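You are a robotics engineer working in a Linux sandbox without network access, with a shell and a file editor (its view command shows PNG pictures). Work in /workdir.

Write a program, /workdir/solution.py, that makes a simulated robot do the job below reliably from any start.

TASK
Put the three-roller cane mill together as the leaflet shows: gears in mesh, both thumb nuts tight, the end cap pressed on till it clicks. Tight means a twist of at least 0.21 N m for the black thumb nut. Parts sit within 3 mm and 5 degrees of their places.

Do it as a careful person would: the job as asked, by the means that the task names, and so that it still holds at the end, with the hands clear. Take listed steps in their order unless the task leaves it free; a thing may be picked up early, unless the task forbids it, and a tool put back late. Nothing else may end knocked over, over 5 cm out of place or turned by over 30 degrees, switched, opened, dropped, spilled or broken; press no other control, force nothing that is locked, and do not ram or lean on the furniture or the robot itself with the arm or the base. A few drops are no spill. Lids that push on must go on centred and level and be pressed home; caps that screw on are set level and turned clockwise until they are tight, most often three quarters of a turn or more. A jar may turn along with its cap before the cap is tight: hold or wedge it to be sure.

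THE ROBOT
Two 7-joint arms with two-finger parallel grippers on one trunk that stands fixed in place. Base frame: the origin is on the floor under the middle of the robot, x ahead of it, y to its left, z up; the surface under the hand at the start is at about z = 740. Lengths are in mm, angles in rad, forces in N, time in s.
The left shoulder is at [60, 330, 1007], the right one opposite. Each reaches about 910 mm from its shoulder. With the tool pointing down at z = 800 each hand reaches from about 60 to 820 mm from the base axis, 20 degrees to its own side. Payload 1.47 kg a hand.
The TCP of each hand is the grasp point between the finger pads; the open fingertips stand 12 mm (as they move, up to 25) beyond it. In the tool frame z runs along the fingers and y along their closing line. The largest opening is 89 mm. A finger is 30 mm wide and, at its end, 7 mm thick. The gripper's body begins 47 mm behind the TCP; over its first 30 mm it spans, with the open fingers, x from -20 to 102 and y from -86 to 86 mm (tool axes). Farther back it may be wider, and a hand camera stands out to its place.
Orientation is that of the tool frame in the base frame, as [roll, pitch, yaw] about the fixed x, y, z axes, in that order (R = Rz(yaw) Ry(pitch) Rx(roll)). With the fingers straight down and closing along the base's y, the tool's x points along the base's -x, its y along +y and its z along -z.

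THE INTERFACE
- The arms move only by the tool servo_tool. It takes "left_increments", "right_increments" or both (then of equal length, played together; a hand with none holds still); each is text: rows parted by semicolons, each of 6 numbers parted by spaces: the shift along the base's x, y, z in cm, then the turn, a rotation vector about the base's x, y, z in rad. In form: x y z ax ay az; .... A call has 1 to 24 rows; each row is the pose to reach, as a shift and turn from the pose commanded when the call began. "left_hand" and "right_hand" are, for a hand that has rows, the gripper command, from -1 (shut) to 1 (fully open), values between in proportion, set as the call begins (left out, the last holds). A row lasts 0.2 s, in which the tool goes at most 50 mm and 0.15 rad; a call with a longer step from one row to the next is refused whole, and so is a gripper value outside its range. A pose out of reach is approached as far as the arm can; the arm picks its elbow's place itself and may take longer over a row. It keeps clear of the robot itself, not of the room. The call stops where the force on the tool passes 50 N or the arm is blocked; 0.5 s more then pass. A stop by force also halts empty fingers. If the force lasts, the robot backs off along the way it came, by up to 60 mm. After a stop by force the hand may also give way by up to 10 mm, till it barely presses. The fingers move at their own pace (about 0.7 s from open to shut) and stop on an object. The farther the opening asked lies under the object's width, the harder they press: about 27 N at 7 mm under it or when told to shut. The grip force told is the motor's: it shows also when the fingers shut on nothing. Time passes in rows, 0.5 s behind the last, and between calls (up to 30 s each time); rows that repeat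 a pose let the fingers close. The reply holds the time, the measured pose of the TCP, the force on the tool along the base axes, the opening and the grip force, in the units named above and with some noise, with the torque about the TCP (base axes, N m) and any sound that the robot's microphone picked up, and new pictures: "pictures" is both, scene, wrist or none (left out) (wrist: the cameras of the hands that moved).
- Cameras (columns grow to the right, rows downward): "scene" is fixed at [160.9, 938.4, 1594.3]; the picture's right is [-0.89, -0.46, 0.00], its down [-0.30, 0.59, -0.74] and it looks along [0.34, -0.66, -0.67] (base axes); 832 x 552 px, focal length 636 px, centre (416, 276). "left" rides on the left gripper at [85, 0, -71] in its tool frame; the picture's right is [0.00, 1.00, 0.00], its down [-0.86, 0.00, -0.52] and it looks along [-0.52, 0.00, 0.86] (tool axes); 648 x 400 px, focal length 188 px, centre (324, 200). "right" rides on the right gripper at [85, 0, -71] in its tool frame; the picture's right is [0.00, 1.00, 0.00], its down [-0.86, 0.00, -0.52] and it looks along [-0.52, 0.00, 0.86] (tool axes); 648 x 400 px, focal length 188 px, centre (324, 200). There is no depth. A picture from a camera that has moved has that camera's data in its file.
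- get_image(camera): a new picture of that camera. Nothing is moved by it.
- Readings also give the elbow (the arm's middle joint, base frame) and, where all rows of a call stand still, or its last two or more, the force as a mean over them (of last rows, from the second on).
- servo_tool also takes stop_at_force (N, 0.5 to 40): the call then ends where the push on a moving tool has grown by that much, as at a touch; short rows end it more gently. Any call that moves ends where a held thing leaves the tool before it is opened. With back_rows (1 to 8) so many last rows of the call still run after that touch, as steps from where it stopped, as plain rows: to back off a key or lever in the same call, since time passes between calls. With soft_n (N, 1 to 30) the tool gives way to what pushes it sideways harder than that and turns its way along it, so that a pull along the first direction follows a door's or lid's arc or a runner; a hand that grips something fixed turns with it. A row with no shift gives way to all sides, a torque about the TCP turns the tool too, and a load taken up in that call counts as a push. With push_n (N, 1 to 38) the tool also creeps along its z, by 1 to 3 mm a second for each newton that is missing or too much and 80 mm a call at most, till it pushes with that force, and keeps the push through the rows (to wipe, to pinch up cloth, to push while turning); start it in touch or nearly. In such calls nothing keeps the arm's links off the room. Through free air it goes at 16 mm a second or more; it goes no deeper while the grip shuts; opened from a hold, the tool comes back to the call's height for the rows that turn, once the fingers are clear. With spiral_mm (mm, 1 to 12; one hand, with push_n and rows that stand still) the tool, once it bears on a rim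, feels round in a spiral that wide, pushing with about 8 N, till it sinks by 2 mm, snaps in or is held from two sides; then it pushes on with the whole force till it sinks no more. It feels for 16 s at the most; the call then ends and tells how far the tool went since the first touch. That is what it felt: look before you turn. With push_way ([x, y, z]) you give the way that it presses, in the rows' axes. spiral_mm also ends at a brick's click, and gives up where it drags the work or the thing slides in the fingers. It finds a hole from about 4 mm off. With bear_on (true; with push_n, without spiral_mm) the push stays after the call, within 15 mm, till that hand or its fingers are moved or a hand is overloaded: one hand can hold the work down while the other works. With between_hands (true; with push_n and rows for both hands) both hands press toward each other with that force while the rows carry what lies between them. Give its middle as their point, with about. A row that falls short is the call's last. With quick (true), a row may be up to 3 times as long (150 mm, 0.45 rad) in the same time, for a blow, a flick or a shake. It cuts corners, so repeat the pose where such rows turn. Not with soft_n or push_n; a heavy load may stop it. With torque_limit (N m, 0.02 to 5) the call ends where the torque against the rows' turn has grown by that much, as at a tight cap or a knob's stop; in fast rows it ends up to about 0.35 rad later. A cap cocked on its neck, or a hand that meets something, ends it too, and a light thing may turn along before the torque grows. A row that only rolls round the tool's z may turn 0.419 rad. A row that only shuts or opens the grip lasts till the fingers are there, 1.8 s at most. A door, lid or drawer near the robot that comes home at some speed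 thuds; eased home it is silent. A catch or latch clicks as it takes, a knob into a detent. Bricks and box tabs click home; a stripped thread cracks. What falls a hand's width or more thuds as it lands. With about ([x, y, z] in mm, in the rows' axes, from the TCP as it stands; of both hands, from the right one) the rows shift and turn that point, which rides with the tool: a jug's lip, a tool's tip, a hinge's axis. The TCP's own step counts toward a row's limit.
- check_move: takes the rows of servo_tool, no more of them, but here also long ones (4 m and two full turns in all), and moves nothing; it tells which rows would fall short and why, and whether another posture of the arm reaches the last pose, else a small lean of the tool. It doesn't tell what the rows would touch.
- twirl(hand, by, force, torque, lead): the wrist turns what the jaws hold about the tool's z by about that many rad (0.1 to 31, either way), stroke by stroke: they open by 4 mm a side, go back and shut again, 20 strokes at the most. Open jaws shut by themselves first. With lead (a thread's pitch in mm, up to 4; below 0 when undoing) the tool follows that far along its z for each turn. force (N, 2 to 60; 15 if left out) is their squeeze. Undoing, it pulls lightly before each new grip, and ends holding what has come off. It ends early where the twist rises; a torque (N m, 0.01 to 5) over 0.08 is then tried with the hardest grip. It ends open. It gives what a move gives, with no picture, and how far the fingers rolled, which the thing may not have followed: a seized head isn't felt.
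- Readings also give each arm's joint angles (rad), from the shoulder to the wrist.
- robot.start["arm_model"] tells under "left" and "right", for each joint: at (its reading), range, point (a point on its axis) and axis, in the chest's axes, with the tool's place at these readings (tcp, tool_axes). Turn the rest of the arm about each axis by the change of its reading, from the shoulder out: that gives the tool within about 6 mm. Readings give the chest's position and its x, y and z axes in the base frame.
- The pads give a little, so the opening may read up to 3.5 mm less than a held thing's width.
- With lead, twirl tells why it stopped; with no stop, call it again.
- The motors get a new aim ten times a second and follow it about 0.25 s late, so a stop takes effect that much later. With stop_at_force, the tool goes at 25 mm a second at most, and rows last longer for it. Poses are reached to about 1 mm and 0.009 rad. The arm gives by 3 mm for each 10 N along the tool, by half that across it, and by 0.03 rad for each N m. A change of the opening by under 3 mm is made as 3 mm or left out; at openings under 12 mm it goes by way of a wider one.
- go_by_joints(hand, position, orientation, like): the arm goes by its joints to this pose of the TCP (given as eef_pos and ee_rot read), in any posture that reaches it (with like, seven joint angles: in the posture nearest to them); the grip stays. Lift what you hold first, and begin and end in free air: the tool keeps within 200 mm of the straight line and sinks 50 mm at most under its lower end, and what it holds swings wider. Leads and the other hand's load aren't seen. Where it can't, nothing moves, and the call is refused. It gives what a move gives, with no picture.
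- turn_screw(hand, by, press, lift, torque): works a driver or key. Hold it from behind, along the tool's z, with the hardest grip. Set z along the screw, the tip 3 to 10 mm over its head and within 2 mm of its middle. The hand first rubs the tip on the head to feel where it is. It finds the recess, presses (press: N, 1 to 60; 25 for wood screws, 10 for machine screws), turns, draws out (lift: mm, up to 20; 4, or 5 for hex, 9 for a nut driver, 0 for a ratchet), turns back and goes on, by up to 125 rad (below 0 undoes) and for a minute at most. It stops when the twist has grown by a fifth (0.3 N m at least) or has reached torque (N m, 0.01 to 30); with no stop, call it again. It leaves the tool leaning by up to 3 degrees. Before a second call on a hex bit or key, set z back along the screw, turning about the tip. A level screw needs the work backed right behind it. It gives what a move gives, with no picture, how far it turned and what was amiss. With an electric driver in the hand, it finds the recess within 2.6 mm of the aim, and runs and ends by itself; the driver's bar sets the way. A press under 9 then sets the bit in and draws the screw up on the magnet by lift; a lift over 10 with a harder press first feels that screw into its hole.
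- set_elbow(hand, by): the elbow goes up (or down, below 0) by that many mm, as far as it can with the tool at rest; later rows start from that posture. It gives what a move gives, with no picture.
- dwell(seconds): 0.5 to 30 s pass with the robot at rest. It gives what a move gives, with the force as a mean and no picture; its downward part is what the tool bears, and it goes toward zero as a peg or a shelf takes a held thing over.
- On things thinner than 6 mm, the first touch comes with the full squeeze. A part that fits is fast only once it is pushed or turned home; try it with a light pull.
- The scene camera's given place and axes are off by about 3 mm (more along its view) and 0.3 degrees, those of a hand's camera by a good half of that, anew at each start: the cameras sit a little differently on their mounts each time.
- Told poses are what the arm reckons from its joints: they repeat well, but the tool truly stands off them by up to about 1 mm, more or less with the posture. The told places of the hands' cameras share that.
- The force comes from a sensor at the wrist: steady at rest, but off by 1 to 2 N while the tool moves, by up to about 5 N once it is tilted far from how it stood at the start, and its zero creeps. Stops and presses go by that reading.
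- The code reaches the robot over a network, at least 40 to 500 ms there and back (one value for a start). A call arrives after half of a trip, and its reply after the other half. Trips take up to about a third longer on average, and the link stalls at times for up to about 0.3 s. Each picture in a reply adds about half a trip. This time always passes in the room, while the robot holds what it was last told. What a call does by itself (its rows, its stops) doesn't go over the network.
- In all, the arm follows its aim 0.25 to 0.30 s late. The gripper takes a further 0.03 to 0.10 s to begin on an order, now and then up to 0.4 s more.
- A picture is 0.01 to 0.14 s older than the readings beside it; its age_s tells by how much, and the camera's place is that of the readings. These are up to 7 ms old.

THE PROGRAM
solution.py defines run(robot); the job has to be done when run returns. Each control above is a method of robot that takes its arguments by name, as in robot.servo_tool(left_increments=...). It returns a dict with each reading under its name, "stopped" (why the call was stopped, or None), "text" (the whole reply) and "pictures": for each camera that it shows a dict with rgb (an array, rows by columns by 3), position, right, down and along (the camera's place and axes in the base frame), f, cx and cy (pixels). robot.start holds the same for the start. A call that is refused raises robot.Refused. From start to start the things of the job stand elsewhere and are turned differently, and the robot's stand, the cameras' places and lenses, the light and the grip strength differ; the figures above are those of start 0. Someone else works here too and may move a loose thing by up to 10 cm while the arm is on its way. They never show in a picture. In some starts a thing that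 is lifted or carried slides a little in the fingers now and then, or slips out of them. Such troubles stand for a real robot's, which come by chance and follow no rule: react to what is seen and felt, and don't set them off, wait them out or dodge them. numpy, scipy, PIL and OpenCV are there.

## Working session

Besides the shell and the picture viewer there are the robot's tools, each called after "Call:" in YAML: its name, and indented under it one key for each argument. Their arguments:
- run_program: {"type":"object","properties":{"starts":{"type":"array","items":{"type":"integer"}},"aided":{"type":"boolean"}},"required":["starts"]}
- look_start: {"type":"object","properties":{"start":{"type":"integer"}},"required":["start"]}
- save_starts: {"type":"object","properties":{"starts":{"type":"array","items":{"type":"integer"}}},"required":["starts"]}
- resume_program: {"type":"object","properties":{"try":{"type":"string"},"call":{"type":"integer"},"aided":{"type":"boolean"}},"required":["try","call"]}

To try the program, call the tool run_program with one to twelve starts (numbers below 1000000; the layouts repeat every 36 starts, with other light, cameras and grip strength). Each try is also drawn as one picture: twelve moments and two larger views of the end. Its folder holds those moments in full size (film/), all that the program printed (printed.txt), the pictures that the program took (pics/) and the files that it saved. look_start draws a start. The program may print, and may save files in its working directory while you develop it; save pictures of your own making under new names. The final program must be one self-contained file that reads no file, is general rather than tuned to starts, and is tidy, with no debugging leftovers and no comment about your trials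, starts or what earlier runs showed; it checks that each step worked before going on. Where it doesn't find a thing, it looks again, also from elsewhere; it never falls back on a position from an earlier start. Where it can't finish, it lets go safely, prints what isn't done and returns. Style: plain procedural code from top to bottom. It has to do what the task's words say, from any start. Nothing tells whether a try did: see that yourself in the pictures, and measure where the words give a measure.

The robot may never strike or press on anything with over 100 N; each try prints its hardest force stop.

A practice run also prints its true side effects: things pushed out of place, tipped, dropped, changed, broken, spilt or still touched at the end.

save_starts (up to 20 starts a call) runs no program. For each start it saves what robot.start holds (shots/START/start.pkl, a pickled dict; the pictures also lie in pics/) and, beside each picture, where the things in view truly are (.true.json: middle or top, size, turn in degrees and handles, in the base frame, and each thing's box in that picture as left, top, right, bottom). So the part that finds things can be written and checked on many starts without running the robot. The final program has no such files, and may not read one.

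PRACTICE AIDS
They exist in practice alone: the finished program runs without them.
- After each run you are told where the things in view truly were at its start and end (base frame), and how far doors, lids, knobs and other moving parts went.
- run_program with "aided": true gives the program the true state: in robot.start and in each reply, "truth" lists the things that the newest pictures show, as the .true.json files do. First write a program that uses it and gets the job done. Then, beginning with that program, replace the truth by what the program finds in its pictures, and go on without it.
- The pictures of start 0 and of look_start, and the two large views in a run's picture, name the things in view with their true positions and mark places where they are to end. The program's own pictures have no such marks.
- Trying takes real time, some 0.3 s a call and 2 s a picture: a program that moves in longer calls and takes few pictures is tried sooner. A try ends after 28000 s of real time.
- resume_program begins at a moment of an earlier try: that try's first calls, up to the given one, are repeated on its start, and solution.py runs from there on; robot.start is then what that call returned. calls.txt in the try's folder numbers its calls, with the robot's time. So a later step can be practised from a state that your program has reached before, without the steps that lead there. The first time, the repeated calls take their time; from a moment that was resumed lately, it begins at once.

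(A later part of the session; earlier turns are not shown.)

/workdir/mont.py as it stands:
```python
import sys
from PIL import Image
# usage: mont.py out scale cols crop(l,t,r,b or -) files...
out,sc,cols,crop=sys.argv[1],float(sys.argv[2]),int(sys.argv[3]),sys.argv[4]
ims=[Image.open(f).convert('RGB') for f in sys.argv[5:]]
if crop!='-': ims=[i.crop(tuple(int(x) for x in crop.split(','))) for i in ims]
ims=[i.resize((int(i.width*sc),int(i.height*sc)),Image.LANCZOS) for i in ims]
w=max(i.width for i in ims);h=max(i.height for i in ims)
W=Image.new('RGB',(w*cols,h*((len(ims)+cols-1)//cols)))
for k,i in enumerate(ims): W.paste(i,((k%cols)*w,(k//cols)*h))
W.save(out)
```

```bash
cd /workdir; cat > lib1.py <<'E'
import numpy as np, pickle
from scipy.spatial.transform import Rotation as Rot
S={}
def rotv(v): return Rot.from_rotvec(v).as_matrix()
def rvec(R): return Rot.from_matrix(R).as_rotvec()
def pose(r,h):
    return np.array(r[h+'_eef_pos'],float), Rot.from_euler('xyz',r[h+'_ee_rot']).as_matrix()
def down(yaw,tilt=0.0):
    """camera stands toward azimuth yaw; tilt>0: fingers point toward yaw too, camera on top"""
    return rotv([0,0,yaw])@rotv([0,-tilt,0])@np.diag([1.,-1,-1])
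def fk(h,q):
    m=S['model'][h]; R=np.eye(3); t=np.zeros(3); P=[];A=[]
    for i in range(7):
        a=np.array(m['axis'][i]); a/=np.linalg.norm(a); p=np.array(m['point'][i])+S['chest']
        P.append(R@p+t); A.append(R@a)
        Q=rotv(a*(q[i]-m['at'][i])); t=t+R@(p-Q@p); R=R@Q
    return R@(np.array(m['tcp'])+S['chest'])+t, R@np.array(m['tool_axes']).T, np.array(P), np.array(A)
def ik(h,p,R,q0=None):
    m=S['model'][h]; lim=np.array(m['range']); sh=np.array(m['point'][0])+S['chest']
    sg=m['axis'][0][2]
    if q0 is None:
        w=p-247*R[:,2]-sh
        q=np.array([sg*np.arctan2(w[1],w[0]),0.3,0,1.7,0,1.1,0.])
        Rq=fk(h,q)[1]; x=Rq.T@R[:,0]; q[6]=np.arctan2(x[1],x[0])*np.sign(np.dot(m['axis'][6],m['tool_axes'][2]))
    else: q=np.array(q0,float)
    for it in range(60):
        pp,RR,P,A=fk(h,q); e=np.r_[(p-pp)/300,rvec(R@RR.T)]
        if np.abs(e).max()<1e-4: return q
        J=np.vstack([np.cross(A,pp-P).T/300,A.T]); J[:,2]=0
        d=J.T@np.linalg.solve(J@J.T+1e-3*np.eye(6),e)
        q=np.clip(q+d*min(1,0.4/np.abs(d).max()),lim[:,0]+.03,lim[:,1]-.03)
    return None
def init(start):
    S['r']=start; S['model']=start['arm_model']; S['chest']=np.array(start['chest position'])
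    S['cmd']={h:pose(start,h) for h in ('left','right')}
def rep(h,tag):
    r=S['r'];p,R=S['cmd'][h];p1,R1=pose(r,h)
    print(tag,h,np.round(p,1),'err',np.round(p1-p,2),np.round(rvec(R1@R.T),4),r['stopped'],r['clock'],'F',r[h+'_force'],'op',r[h+'_opening'],r[h+'_gripper_force'])
def go(robot,h,p=None,R=None,grip=None,pic='none',step=40,hold=1,**kw):
    p0,R0=S['cmd'][h]
    p=p0 if p is None else np.array(p,float); R=R0 if R is None else R
    d=p-p0; w=rvec(R@R0.T)
    n=int(max(1,np.ceil(np.linalg.norm(d)/step),np.ceil(np.linalg.norm(w)/0.13)))
    assert n+hold<=24
    rows=[np.r_[d*k/n/10,w*k/n] for k in list(range(1,n+1))+[n]*hold]
    a={h+'_increments':';'.join(' '.join('%.4f'%x for x in r) for r in rows)}
    if grip is not None: a[h+'_hand']=grip
    S['r']=robot.servo_tool(pictures=pic,**a,**kw)
    S['cmd'][h]=(p,R); rep(h,'go')
    if S['r']['stopped']: S['cmd'][h]=pose(S['r'],h)
    return S['r']
def jump(robot,h,p,R):
    p=np.array(p,float); q=ik(h,p,R)
    S['r']=robot.go_by_joints(hand=h,position=[float(x) for x in p],orientation=[float(x) for x in Rot.from_matrix(R).as_euler('xyz')],like=[float(x) for x in q])
    S['cmd'][h]=(p,R); rep(h,'jump'); print('    q',np.round(q,3),S['r'][h+'_joint angles'])
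    return S['r']
E
cat lib1.py > t.py; cat >> t.py <<'E'
import json
init(pickle.load(open('shots/0/start.pkl','rb')))
np.set_printoptions(suppress=True,precision=3,linewidth=150)
print(fk('left',[-0.34, 1.41, 1.485, 1.768, -1.426, 1.457, -1.731])[:2])
print(fk('right',[0.745, 0.759, -0.302, 1.552, 0.269, 0.873, -2.793])[:2])
for h in ('left','right'):
  for p in ([500,0,800],[770,330,770],[250,330,770],[300,330,770]):
    p=np.array(p,float)*[1,1 if h=='left' else -1,1]
    for yaw in (0,1.5,-1.5,3.0): print(h,p,yaw,ik(h,p,down(yaw)))
for tilt in (0,10,20,30,40,45):
  for z in (765,850,950):
    print(tilt,z,max(x for x in range(700,1000,5) if ik('left',np.array([x,330,z],float),down(0,np.radians(tilt))) is not None)-60,end=' | ')
  print()
near=[]
for s in range(36):
    T={}
    for c in ['scene','left','right']:
        for t in json.load(open(f'/workdir/shots/{s}/pics/000_{c}.true.json'))['things']:
            T[(t['name'],tuple(t['centre']))]=t
    for k,t in T.items():
        c=np.array(t['centre'][:2]); dl=np.hypot(*(c-[60,330]))
        if dl<290: near.append((s,k[0].split()[-1],int(c[0]),int(c[1]),int(dl)))
print(near)
E
time python3 t.py
```

```text
(array([491.652, -22.758, 774.465]), array([[-1.   ,  0.002, -0.003],
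       [ 0.002,  1.   ,  0.   ],
       [ 0.003,  0.   , -1.   ]]))
(array([601.938, -29.889, 775.223]), array([[-1.   ,  0.001, -0.   ],
       [ 0.001,  1.   , -0.002],
       [ 0.   , -0.002, -1.   ]]))
left [500.   0. 800.] 0 [ 0.644  0.482  0.     1.903 -0.     0.757  0.644]
left [500.   0. 800.] 1.5 [ 0.644  0.482  0.     1.903 -0.     0.757  2.144]
left [500.   0. 800.] -1.5 [ 0.644  0.482  0.     1.903 -0.     0.757 -0.856]
left [500.   0. 800.] 3.0 [ 0.644  0.482  0.     1.903 -0.     0.757 -2.639]
left [770. 330. 770.] 0 [ 0.     1.144  0.     0.831 -0.     1.166  0.   ]
left [770. 330. 770.] 1.5 [ 0.     1.144  0.     0.832 -0.     1.166  1.5  ]
left [770. 330. 770.] -1.5 [ 0.     1.145  0.     0.831 -0.     1.166 -1.5  ]
left [770. 330. 770.] 3.0 [ 0.     1.144  0.     0.831 -0.     1.166  3.   ]
left [250. 330. 770.] 0 None
left [250. 330. 770.] 1.5 None
left [250. 330. 770.] -1.5 None
left [250. 330. 770.] 3.0 None
left [300. 330. 770.] 0 [ 0.    -0.316  0.     3.057 -0.     0.4    0.   ]
left [300. 330. 770.] 1.5 [ 0.    -0.316  0.     3.057 -0.     0.4    1.5  ]
left [300. 330. 770.] -1.5 [ 0.    -0.316  0.     3.057 -0.     0.4   -1.5  ]
left [300. 330. 770.] 3.0 [ 0.    -0.316  0.     3.057 -0.     0.4    3.   ]
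right [500.  -0. 800.] 0 [0.644 0.482 0.    1.903 0.    0.757 0.644]
right [500.  -0. 800.] 1.5 [ 0.644  0.481  0.     1.903  0.     0.757 -0.856]
right [500.  -0. 800.] -1.5 [0.644 0.482 0.    1.903 0.    0.757 2.144]
right [500.  -0. 800.] 3.0 [ 0.644  0.481  0.     1.903  0.     0.757 -2.356]
right [ 770. -330.  770.] 0 [0.    1.145 0.    0.831 0.    1.166 0.   ]
right [ 770. -330.  770.] 1.5 [ 0.     1.144  0.     0.832  0.     1.166 -1.5  ]
right [ 770. -330.  770.] -1.5 [0.    1.145 0.    0.83  0.    1.167 1.5  ]
right [ 770. -330.  770.] 3.0 [-0.     1.145  0.     0.831  0.     1.166 -3.   ]
right [ 250. -330.  770.] 0 None
right [ 250. -330.  770.] 1.5 None
right [ 250. -330.  770.] -1.5 None
right [ 250. -330.  770.] 3.0 None
right [ 300. -330.  770.] 0 [ 0.    -0.316  0.     3.057  0.     0.4    0.   ]
right [ 300. -330.  770.] 1.5 [ 0.    -0.316  0.     3.058  0.     0.4   -1.5  ]
right [ 300. -330.  770.] -1.5 [ 0.    -0.316  0.     3.057  0.     0.4    1.5  ]
right [ 300. -330.  770.] 3.0 [-0.    -0.316  0.     3.057  0.     0.4   -3.   ]
0 765 725 | 0 850 715 | 0 950 695 | 
10 765 765 | 10 850 760 | 10 950 740 | 
20 765 800 | 20 850 800 | 20 950 785 | 
30 765 830 | 30 850 835 | 30 950 825 | 
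40 765 855 | 40 850 865 | 40 950 860 | 
45 765 865 | 45 850 875 | 45 950 870 | 
[(7, 'pillar', 321, 371, 264), (13, 'pillar', 335, 360, 276), (16, 'plate', 345, 293, 287), (18, 'pillar', 334, 424, 289), (28, 'bush', 235, 139, 259), (28, 'roller', 267, 414, 223), (30, 'plate', 319, 280, 263), (32, 'bush', 341, 268, 287), (34, 'pillar', 332, 343, 272)]
real	0m20.770s
user	0m20.664s
sys	0m0.180s
```

```bash
cd /workdir; sed -i 's/^def rotv(v).*/import cv2\ndef rotv(v): return cv2.Rodrigues(np.array(v,float))[0]/' lib1.py; cat lib1.py > solution.py; cat >> solution.py <<'E'
np.set_printoptions(suppress=True,precision=3,linewidth=150)
def tip(w): return 12+55*np.sqrt(1-((w/2-8.93)/55)**2)-42.04
def G(w): return w/88.8*2-1
def run(robot):
    init(robot.start)
    L='left'
    jump(robot,L,[450,230,1000],down(np.pi/2))
    for d in ([0.3,0,0],[0.3,0,0],[0.3,0,0],[0,0.3,0],[0,0.3,0],[0,0,0],[0,0,0],[0,0,-.3],[0,0,-.3],[1,1,1],[-1,-1,-1],[5,0,0],[0,0,0]):
        go(robot,L,S['cmd'][L][0]+d)
    go(robot,L,hold=8)
    S['r']=robot.dwell(seconds=2); rep(L,'dwell')
    Rr=down(np.pi/2,np.radians(80))
    jump(robot,'right',[450,-100,1050],Rr)
    def show(name,c,top,w,depth,yaw,camside=True):
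        z=top-depth+tip(w); R=down(yaw)
        jump(robot,L,[c[0],c[1],1000],R)
        go(robot,L,[c[0],c[1],z+25],grip=G(w+16),pic='wrist')
        go(robot,L,[c[0],c[1],z],step=10,pic='wrist')
        go(robot,L,grip=-1,pic='wrist',hold=3)
        go(robot,L,[c[0],c[1],1000],pic='wrist',hold=4)
        print(name,'held',S['r']['left_force'],S['r']['left_torque'])
        jump(robot,L,[450,100,1050],down(-np.pi/2))
        go(robot,L,[450,30,1085],down(-np.pi/2,np.radians(100)))
        y=30-(tip(w)+top-depth-740)
        for dy,dz in ((55,0),(40,45)):
            go(robot,'right',[450,y-dy,1035+dz],pic='wrist')
        go(robot,'right',[450,-160,1050])
        go(robot,L,[450,100,1050],down(-np.pi/2))
        jump(robot,L,[c[0],c[1],1000],R)
        go(robot,L,[c[0],c[1],z+10])
        go(robot,L,[c[0],c[1],z+0.5],step=5)
        go(robot,L,grip=G(w+16),hold=3)
        go(robot,L,[c[0],c[1],1000])
    go(robot,'right',[450,-160,1050])
    show('bush',(535,401),762,32,7,-np.pi/2)
    show('gear',(462,-23),752,55,10,np.radians(-20))
    show('nut',(484,140),755,32,12,np.radians(-90))
    show('cap',(572,-29),754,22,10,np.radians(-90))
    show('pillar',(518,196),814,24,25,np.radians(0))
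    show('roller',(438,569),859,16,36,np.radians(24))
    go(robot,'right',[400,-300,1050])
    # low side views
    def side(c,az,dist,h):
        R=down(az+np.pi,-np.radians(25))
        cam=np.array([c[0]-dist*np.cos(az),c[1]-dist*np.sin(az),h])
        p=cam-R@[85,0,-71]
        jump(robot,L,[p[0],p[1],1000],R); go(robot,L,p,grip=1,pic='wrist'); go(robot,L,[p[0],p[1],1000])
    side((519,474),np.radians(20),165,870)
    side((607,176),np.radians(100),260,860)
E
```

```text
(no output)
```

Call:
run_program:
  starts: [0]

```text
start 0: the program crashed; ended at 268 s after 115 calls; force stops 0; side effects: none; picture: runs/004_start0/film.png
truly, at the start (base frame, mm): red mill bed middle [607.0, 176.0, 798.0], turned -87.0 degrees; pale short roller middle [438.0, 569.0, 799.0], turned -66.0 degrees; brass bush middle [535.0, 401.0, 751.0], turned 171.0 degrees; yellow gear middle [462.0, -23.0, 746.0], turned 160.0 degrees; dark long roller middle [519.0, 474.0, 810.0], turned 20.0 degrees; brass bush middle [591.0, 579.0, 751.0], turned -174.0 degrees; yellow gear middle [721.0, -83.0, 746.0], turned 147.0 degrees; pale short roller middle [761.0, 265.0, 799.0], turned 178.0 degrees; brass bush middle [732.0, 488.0, 751.0], turned 123.0 degrees; yellow gear middle [726.0, -235.0, 746.0], turned -122.0 degrees; aluminium pillar middle [518.0, 196.0, 777.0], turned -143.0 degrees; aluminium pillar middle [671.0, 663.0, 777.0], turned -87.0 degrees; red bridge plate middle [399.0, 360.0, 747.0], turned 106.0 degrees; mill crank middle [422.0, 105.0, 767.0], turned 85.0 degrees; black thumb nut middle [484.0, 140.0, 747.0], turned -32.0 degrees; black thumb nut middle [573.0, -127.0, 747.0], turned 101.0 degrees
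truly, at the end (base frame, mm): red mill bed middle [607.0, 176.0, 798.0], turned -87.0 degrees; pale short roller middle [461.0, 577.0, 763.0], turned -67.0 degrees; brass bush middle [535.0, 401.0, 751.0], turned 169.0 degrees; yellow gear middle [461.0, -23.0, 746.0], turned 160.0 degrees; dark long roller middle [519.0, 474.0, 810.0], turned 20.0 degrees; brass bush middle [591.0, 579.0, 751.0], turned -174.0 degrees; yellow gear middle [721.0, -83.0, 746.0], turned 147.0 degrees; pale short roller middle [761.0, 265.0, 799.0], turned 178.0 degrees; brass bush middle [732.0, 488.0, 751.0], turned 123.0 degrees; yellow gear middle [726.0, -235.0, 746.0], turned -122.0 degrees; aluminium pillar middle [518.0, 196.0, 777.0], turned -142.0 degrees; aluminium pillar middle [671.0, 663.0, 777.0], turned -87.0 degrees; red bridge plate middle [399.0, 360.0, 747.0], turned 106.0 degrees; mill crank middle [422.0, 105.0, 767.0], turned 85.0 degrees; black thumb nut middle [484.0, 139.0, 747.0], turned -32.0 degrees; black thumb nut middle [573.0, -127.0, 747.0], turned 101.0 degrees
None 243.8 F [0.2, 0.1, -3.0] op 15.9 27.1
    q [ 0.533 -0.092  0.     1.905 -0.     1.328 -1.038] [0.442, -0.094, 0.089, 1.906, 0.007, 1.328, -1.044]
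go left [ 450.   30. 1085.] err [0.5 0.4 0.1] [ 0.002 -0.002  0.   ] None 247.8 F [3.1, -0.3, -4.1] op 15.9 27.2
go right [ 450. -133. 1035.] err [0.3  0.15 0.3 ] [-0.003  0.001 -0.   ] None 249.1 F [-1.0, 1.5, 0.8] op 88.8 0.0
go right [ 450. -118. 1080.] err [ 0.2   0.05 -0.3 ] [-0.005  0.001 -0.001] None 250.8 F [-1.0, 1.5, 0.7] op 88.8 0.0
go right [ 450. -160. 1050.] err [ 0.2 -0.1  0. ] [-0.003  0.001 -0.001] None 252.5 F [-0.9, 1.8, 0.9] op 88.8 0.0
go left [ 450.  100. 1050.] err [ 0.5 -0.2  0.7] [-0.002 -0.    -0.   ] None 256.4 F [-0.2, 0.0, -2.7] op 15.9 27.0
jump left [ 438.  569. 1000.] err [-0.4  1.2 -0.3] [0.002 0.001 0.003] None 258.8 F [0.1, -0.2, -3.1] op 15.9 27.0
    q [-0.564 -0.095  0.     2.051 -0.     1.185 -0.145] [-0.517, -0.094, -0.047, 2.049, -0.007, 1.185, -0.14]
go left [438. 569. 858.] err [-0.2  -0.4  -0.55] [ 0.    -0.002  0.002] None 260.7 F [-0.1, 0.0, -2.6] op 15.9 27.2
go left [438.  569.  848.5] err [ 0.3   0.1  -0.35] [ 0.    -0.002  0.002] None 262.2 F [-0.1, -0.1, -2.8] op 15.9 26.8
go left [438.  569.  848.5] err [ 0.3   0.1  -0.35] [ 0.    -0.002  0.002] None 264.2 F [0.1, -0.1, 0.1] op 32.6 0.0
go left [ 438.  569. 1000.] err [-0.2  0.1  0.6] [ 0.001 -0.003  0.002] None 266.1 F [0.2, -0.1, 0.0] op 32.6 0.0
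go right [ 400. -300. 1050.] err [-0.6  0.1  0.2] [-0.003  0.001 -0.002] None 268.0 F [-0.8, 1.7, 0.7] op 88.8 0.1
Traceback (most recent call last):
  File "solution.py", line 105, in run
    side((519,474),np.radians(20),165,870)
    ~~~~^^^^^^^^^^^^^^^^^^^^^^^^^^^^^^^^^^
  File "solution.py", line 104, in side
    jump(robot,L,[p[0],p[1],1000],R); go(robot,L,p,grip=1,pic='wrist'); go(robot,L,[p[0],p[1],1000])
    ~~~~^^^^^^^^^^^^^^^^^^^^^^^^^^^^
  File "solution.py", line 55, in jump
    S['r']=robot.go_by_joints(hand=h,position=[float(x) for x in p],orientation=[float(x) for x in Rot.from_matrix(R).as_euler('xyz')],like=[float(x) for x in q])
                                                                                                                                                               ^
TypeError: 'NoneType' object is not iterable
```

```bash
cd /workdir; R=$(ls -d runs/* | tail -1); echo $R; head -42 $R/printed.txt | cut -c1-200; grep held $R/printed.txt; ls $R/pics | grep png | tr '\n' ' '
```

```text
runs/004_start0
jump left [ 450.  230. 1000.] err [-0.1  0.1  0. ] [ 0.002  0.    -0.004] None 6.2 F [0.0, 0.0, -0.1] op 88.8 0.0
    q [ 0.251 -0.245  0.     2.202 -0.     1.184  1.822] [0.183, -0.244, 0.063, 2.201, 0.016, 1.187, 1.806]
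go left [ 450.3  230.  1000. ] err [-0.4  0.1  0. ] [ 0.002  0.002 -0.004] None 7.5 F [0.1, 0.1, 0.0] op 88.8 0.1
go left [ 450.6  230.  1000. ] err [-0.7  0.1  0. ] [ 0.002  0.002 -0.004] None 8.8 F [0.0, 0.0, -0.1] op 88.8 0.0
go left [ 450.9  230.  1000. ] err [-0.5  0.4 -0.2] [ 0.002  0.002 -0.004] None 10.1 F [-0.1, -0.1, -0.3] op 88.8 0.1
go left [ 450.9  230.3 1000. ] err [-0.5  0.1 -0.2] [ 0.002  0.002 -0.004] None 11.5 F [-0.1, 0.0, -0.2] op 88.8 0.1
go left [ 450.9  230.6 1000. ] err [-0.5 -0.2 -0.2] [ 0.002  0.002 -0.004] None 12.8 F [-0.1, 0.1, -0.2] op 88.8 0.0
go left [ 450.9  230.6 1000. ] err [-0.5 -0.2 -0.2] [ 0.002  0.002 -0.004] None 14.1 F [-0.1, -0.1, -0.2] op 88.8 0.0
go left [ 450.9  230.6 1000. ] err [-0.5 -0.2 -0.2] [ 0.002  0.002 -0.004] None 15.4 F [-0.1, 0.1, -0.2] op 88.8 0.1
go left [450.9 230.6 999.7] err [-0.5 -0.2  0.1] [ 0.002  0.002 -0.004] None 16.8 F [-0.1, 0.0, -0.3] op 88.8 0.0
go left [450.9 230.6 999.4] err [-0.5 -0.2  0.4] [ 0.002  0.002 -0.004] None 18.1 F [-0.1, 0.1, -0.3] op 88.8 0.1
go left [ 451.9  231.6 1000.4] err [ 0.3  0.8 -0.4] [ 0.002  0.002 -0.004] None 19.4 F [-0.2, -0.2, 0.0] op 88.8 0.0
go left [450.9 230.6 999.4] err [-0.3 -0.6  0.3] [ 0.002  0.002 -0.004] None 20.7 F [0.0, 0.0, -0.2] op 88.8 0.1
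go left [455.9 230.6 999.4] err [0.7 0.1 0.5] [ 0.002  0.    -0.004] None 22.1 F [-0.1, 0.0, -0.2] op 88.8 0.0
go left [455.9 230.6 999.4] err [ 0.5 -0.   0.4] [ 0.002  0.002 -0.004] None 23.4 F [-0.2, -0.1, -0.1] op 88.8 0.0
go left [455.9 230.6 999.4] err [ 0.5 -0.   0.4] [ 0.002  0.002 -0.004] None 26.1 F [-0.1, -0.2, -0.1] op 88.8 0.0
dwell left [455.9 230.6 999.4] err [ 0.5 -0.   0.4] [ 0.002  0.002 -0.004] None 28.9 F [0.0, -0.1, -0.1] op 88.8 0.1
jump right [ 450. -100. 1050.] err [ 0.3  0.4 -0.4] [-0.003  0.002  0.001] None 31.9 F [-1.0, 1.6, 0.7] op 88.8 0.1
    q [-0.014 -0.108  0.     2.385  1.429  1.468 -2.27 ] [0.014, -0.108, -0.024, 2.382, 1.426, 1.461, -2.265]
go right [ 450. -160. 1050.] err [ 0.1 -0.3  0.3] [-0.003  0.001 -0.001] None 33.4 F [-1.2, 1.8, 0.8] op 88.8 0.1
jump left [ 535.  401. 1000.] err [-0.2  0.4  0.1] [-0.002  0.002 -0.001] None 38.5 F [0.1, 0.0, 0.2] op 88.8 0.0
    q [-0.148  0.015  0.     1.929 -0.     1.198 -1.719] [0.026, 0.017, -0.178, 1.925, 0.005, 1.203, -1.724]
go left [535.  401.  804.5] err [ 0.1  0.2 -0.4] [-0.002  0.002 -0.   ] None 40.6 F [0.2, -0.3, -0.1] op 48.5 0.1
go left [535.  401.  779.5] err [-0.1  0.2 -0. ] [-0.002  0.001 -0.   ] None 42.5 F [0.0, -0.3, 0.2] op 48.5 0.1
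go left [535.  401.  779.5] err [-0.2  0.2 -0. ] [-0.002  0.001 -0.   ] None 44.7 F [0.1, -0.1, 0.4] op 31.4 26.9
go left [ 535.  401. 1000.] err [-0.2  0.4 -0.3] [-0.002  0.001 -0.   ] None 47.8 F [-0.3, 0.1, -0.7] op 31.4 27.4
bush held [-0.3, 0.1, -0.7] [-0.01, -0.05, 0.0]
jump left [ 450.  100. 1050.] err [ 0.2  0.6 -0.1] [-0.002  0.001 -0.   ] None 50.7 F [-0.2, 0.0, -0.8] op 31.4 26.8
    q [ 0.533 -0.092  0.     1.905 -0.     1.328 -1.038] [0.504, -0.091, 0.024, 1.904, 0.003, 1.328, -1.042]
go left [ 450.   30. 1085.] err [-0.7  0.2 -0.3] [-0.     0.001  0.003] None 55.4 F [3.0, -0.2, -2.0] op 31.4 27.5
go right [ 450.   -64.5 1035. ] err [-0.4  0.2  0.1] [-0.005  0.001  0.001] None 57.1 F [-0.9, 1.6, 1.0] op 88.8 0.1
go right [ 450.   -49.5 1080. ] err [ 0.2 -0.1  0.2] [-0.005  0.001 -0.   ] None 58.9 F [-1.2, 1.6, 0.4] op 88.8 0.0
go right [ 450. -160. 1050.] err [ 0.1 -0.2  0.2] [-0.003  0.001 -0.001] None 60.8 F [-1.1, 1.7, 0.9] op 88.8 0.1
go left [ 450.  100. 1050.] err [-0.3 -0.1  0.6] [0.004 0.    0.002] None 64.7 F [-0.2, -0.1, -0.8] op 31.4 27.0
jump left [ 535.  401. 1000.] err [ 0.6 -1.3 -0.1] [0.002 0.    0.002] None 67.4 F [-0.1, -0.1, -0.6] op 31.4 27.0
    q [-0.148  0.015  0.     1.929 -0.     1.198 -1.719] [0.14, 0.017, -0.286, 1.927, 0.003, 1.197, -1.717]
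go left [535.  401.  789.5] err [0.5 0.2 0.6] [0.002 0.    0.002] None 70.5 F [-0.2, -0.1, -0.6] op 31.4 27.4
go left [535. 401. 780.] err [ 0.3  0.1 -0.1] [0.002 0.    0.002] None 72.1 F [-0.2, -0.1, -0.6] op 31.4 27.2
go left [535. 401. 780.] err [0.3 0.1 0.1] [0.002 0.    0.002] None 74.0 F [-0.2, 0.0, 0.1] op 47.7 0.1
go left [ 535.  401. 1000.] err [ 0.  -0.2  0.5] [ 0.002 -0.002  0.002] None 76.3 F [-0.2, -0.1, -0.1] op 47.7 0.0
jump left [ 462.  -23. 1000.] err [ 0.3 -0.3 -0.1] [0.002 0.001 0.001] None 79.8 F [-0.1, 0.1, 0.1] op 47.7 0.0
    q [ 0.721  0.2    0.     1.7   -0.     1.242  0.372] [0.716, 0.202, 0.005, 1.695, -0.002, 1.244, 0.375]
bush held [-0.3, 0.1, -0.7] [-0.01, -0.05, 0.0]
gear held [0.0, -0.2, -1.1] [0.03, -0.01, 0.0]
nut held [-0.1, 0.1, 0.0] [-0.01, -0.01, -0.01]
cap held [-0.1, 0.2, -0.1] [-0.02, -0.01, -0.01]
pillar held [0.1, -0.1, -0.6] [0.01, 0.0, -0.01]
roller held [0.0, -0.2, -3.2] [0.03, 0.0, 0.0]
000_left.png 000_right.png 000_scene.png 026_left.png 027_left.png 028_left.png 030_left.png 034_right.png 036_right.png 048_left.png 050_left.png 051_left.png 052_left.png 057_right.png 058_right.png 070_left.png 072_left.png 073_left.png 074_left.png 078_right.png 080_right.png 091_left.png 092_left.png 093_left.png 095_left.png 099_right.png 100_right.png 111_left.png 112_left.png 113_left.png 114_left.png 118_right.png 119_right.png 130_left.png 131_left.png 132_left.png 133_left.png 137_right.png 138_right.png 
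```

```bash
cd /workdir; P=runs/004_start0/pics; grep -B3 -A0 held runs/004_start0/printed.txt | grep -v held | cut -c1-140 | awk 'NR%4==2'
python3 mont.py v/c.png 2.2 4 234,90,414,290 $P/034_right.png $P/036_right.png $P/057_right.png $P/058_right.png $P/078_right.png $P/080_right.png $P/099_right.png $P/100_right.png $P/118_right.png $P/119_right.png $P/137_right.png $P/138_right.png
python3 mont.py v/d.png 2.2 4 234,130,414,330 $P/026_left.png $P/030_left.png $P/048_left.png $P/052_left.png $P/070_left.png $P/074_left.png $P/091_left.png $P/095_left.png $P/111_left.png $P/114_left.png $P/130_left.png $P/133_left.png
```

```text
go left [535.  401.  779.5] err [-0.2  0.2 -0. ] [-0.002  0.001 -0.   ] None 44.7 F [0.1, -0.1, 0.4] op 31.4 26.9
go left [462.  -23.  763.7] err [ 0.   -0.3   0.67] [-0.001  0.002  0.002] None 86.1 F [0.0, -0.1, 0.3] op 54.8 26.8
go left [484.  140.  767.5] err [0.2 0.3 0.4] [ 0.    -0.002  0.004] None 125.8 F [-0.1, -0.2, -0.1] op 31.8 26.6
go left [572.  -29.  768.9] err [ 0.4  -0.1   0.58] [ 0.002  0.002 -0.   ] None 161.7 F [-0.2, -0.2, 0.1] op 21.5 26.8
go left [518.  196.  813.9] err [0.1  0.4  0.23] [ 0.002 -0.    -0.001] None 199.8 F [-0.1, -0.4, 0.2] op 23.7 26.7
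go left [438. 569. 848.] err [-0.2  -0.3   0.05] [ 0.001  0.    -0.004] None 238.4 F [0.2, 0.1, 0.3] op 15.9 27.1
```

View /workdir/v/c.png

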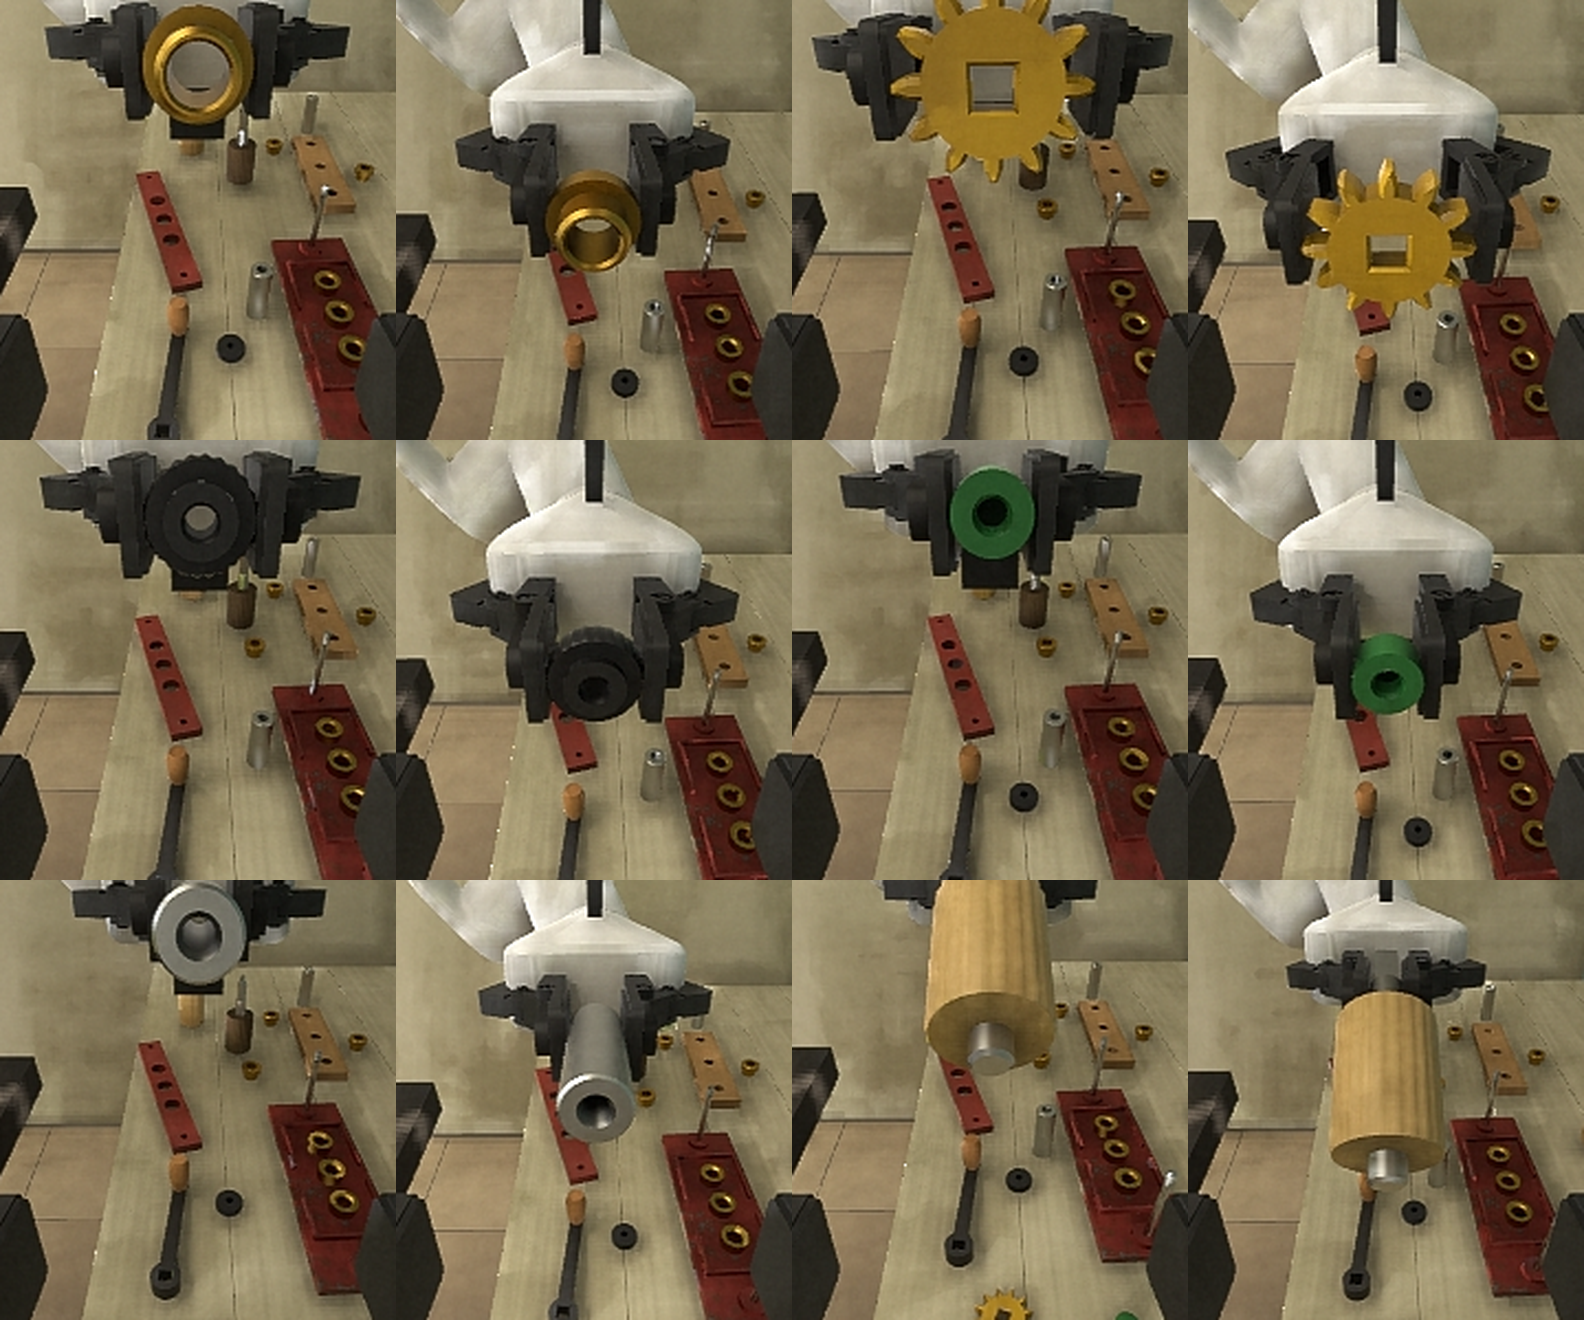

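View /workdir/v/d.png

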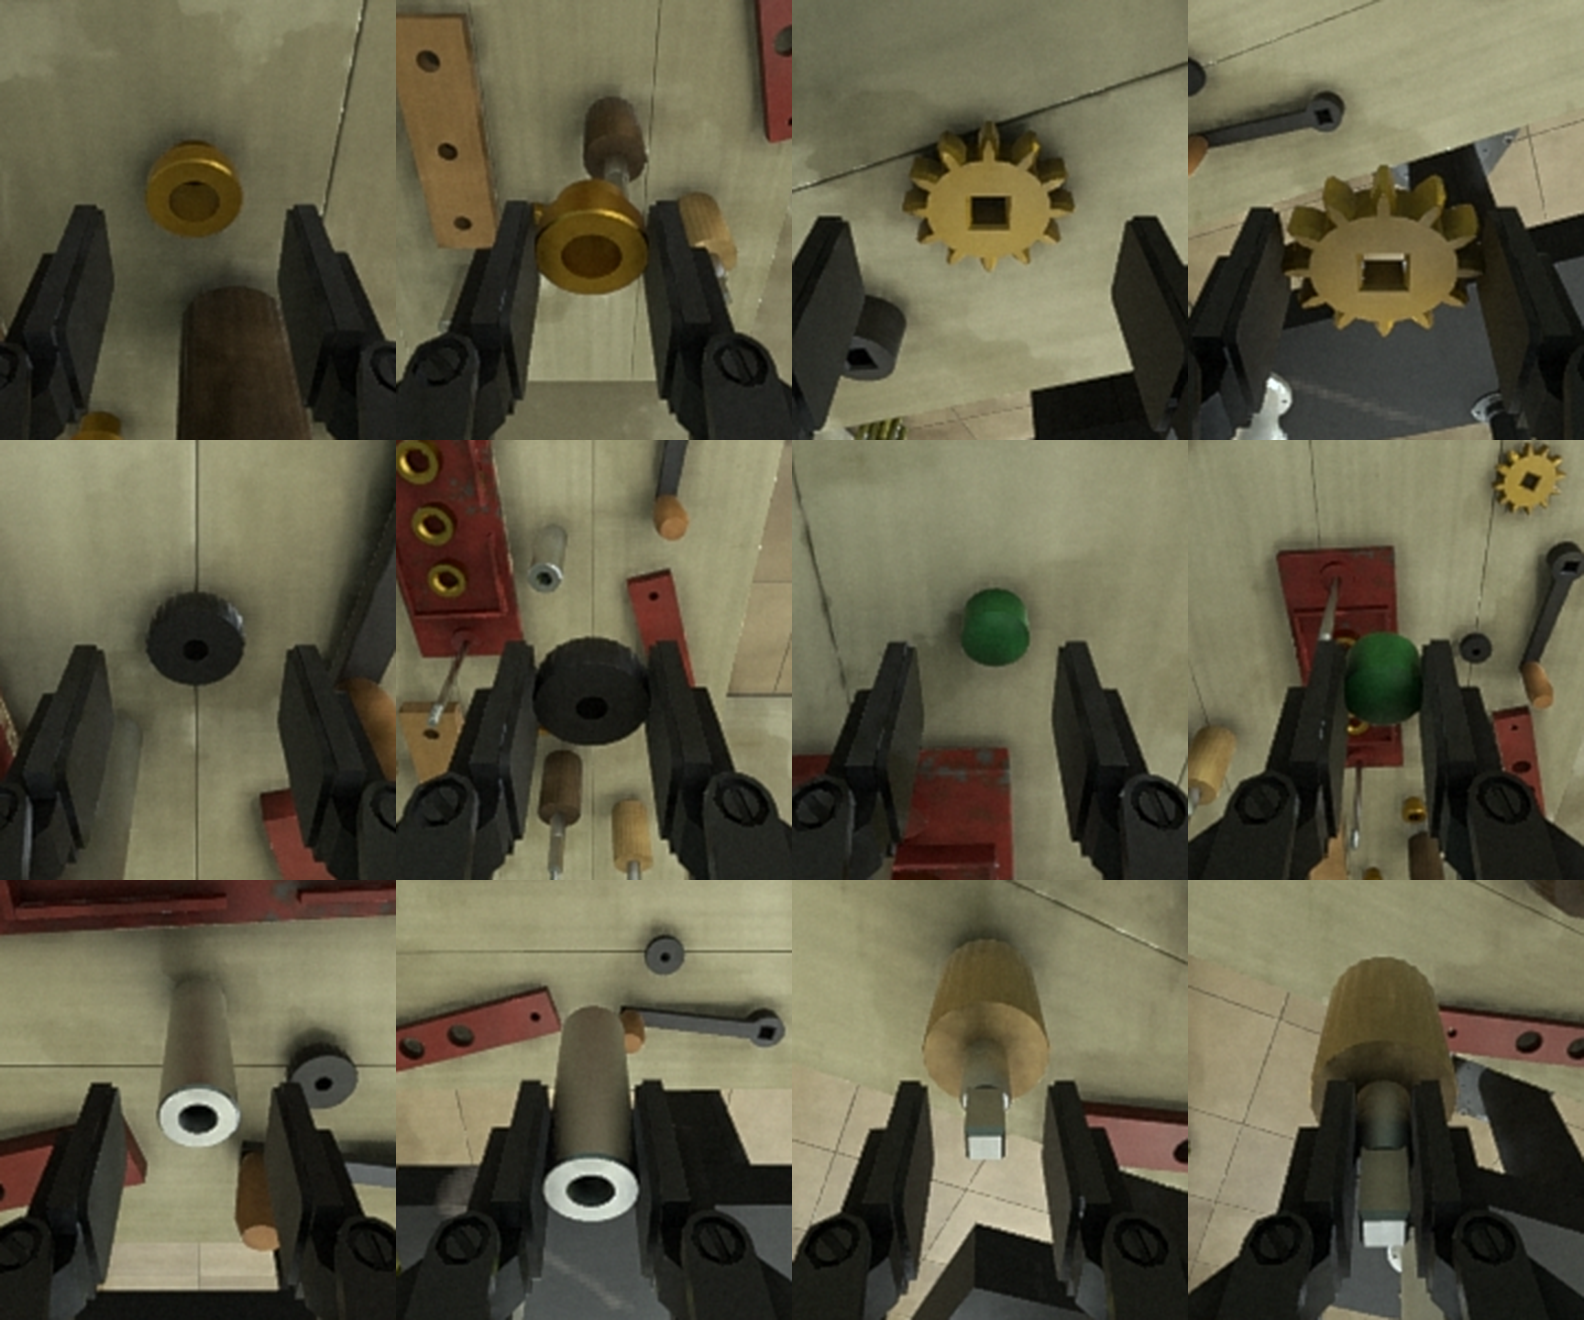

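```bash
cd /workdir; cat > vt.py <<'E'
import json, numpy as np
from PIL import Image
np.set_printoptions(suppress=True,precision=2,linewidth=160)
def load(f):
    f=f.replace('.png','')
    c=json.load(open(f+'.json')); c={k:(np.array(v,float) if isinstance(v,list) else v) for k,v in c.items()}
    c['rgb']=np.array(Image.open(f+'.png').convert('RGB')); return c
def ray(c,u,v): return c['along']+c['right']*(u-c['cx'])/c['f']+c['down']*(v-c['cy'])/c['f']
def onz(c,u,v,z):
    d=ray(c,u,v); return c['position']+d*(z-c['position'][2])/d[2]
def tri(*obs):
    A=np.zeros((3,3));b=np.zeros(3)
    for c,u,v in obs:
        d=ray(c,u,v);d/=np.linalg.norm(d);M=np.eye(3)-np.outer(d,d);A+=M;b+=M@c['position']
    return np.linalg.solve(A,b)
def truth(s):
    T={}
    for c in ['scene','left','right']:
        for t in json.load(open(f'/workdir/shots/{s}/pics/000_{c}.true.json'))['things']:
            T[(t['name'],tuple(t['centre']))]=t
    return list(T.values())
E
python3 - <<'E'
from vt import *
s=load('shots/0/pics/000_scene'); w=load('runs/003_start0/pics/006_left')
f=lambda x,y:(w,648-x/2.5,400-y/2.5)
print(onz(s,247,330,740),onz(s,353,208,740),tri((s,142,195),f(607,132)),tri((s,281,90),f(1433,140)),tri((s,247,330),f(630,765)))
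E
cat lib1.py > solution.py; cat >> solution.py <<'E'
np.set_printoptions(suppress=True,precision=3,linewidth=150)
def run(robot):
    init(robot.start)
    R=down(np.pi)
    go(robot,'right',[400,-200,1050],R); 
    go(robot,'left',[400,150,1050],R,pic='wrist')
    go(robot,'right',[400,-200,1050],R,pic='wrist')
    go(robot,'right',[630,-200,1060],R,pic='wrist')
    go(robot,'left',[630,150,1060],R,pic='wrist')
    jump(robot,'left',[600,570,1060],down(np.pi+0.8)); robot.get_image(camera='left')
    jump(robot,'left',[370,570,1050],down(np.pi+1.0)); robot.get_image(camera='left')
E
```

```text
[803.33 365.07 740.  ] [828.6 -50.1 740. ] [ 945.76  377.68 1007.25] [ 962.03  -23.43 1009.33] [803.34 367.5  744.58]
```

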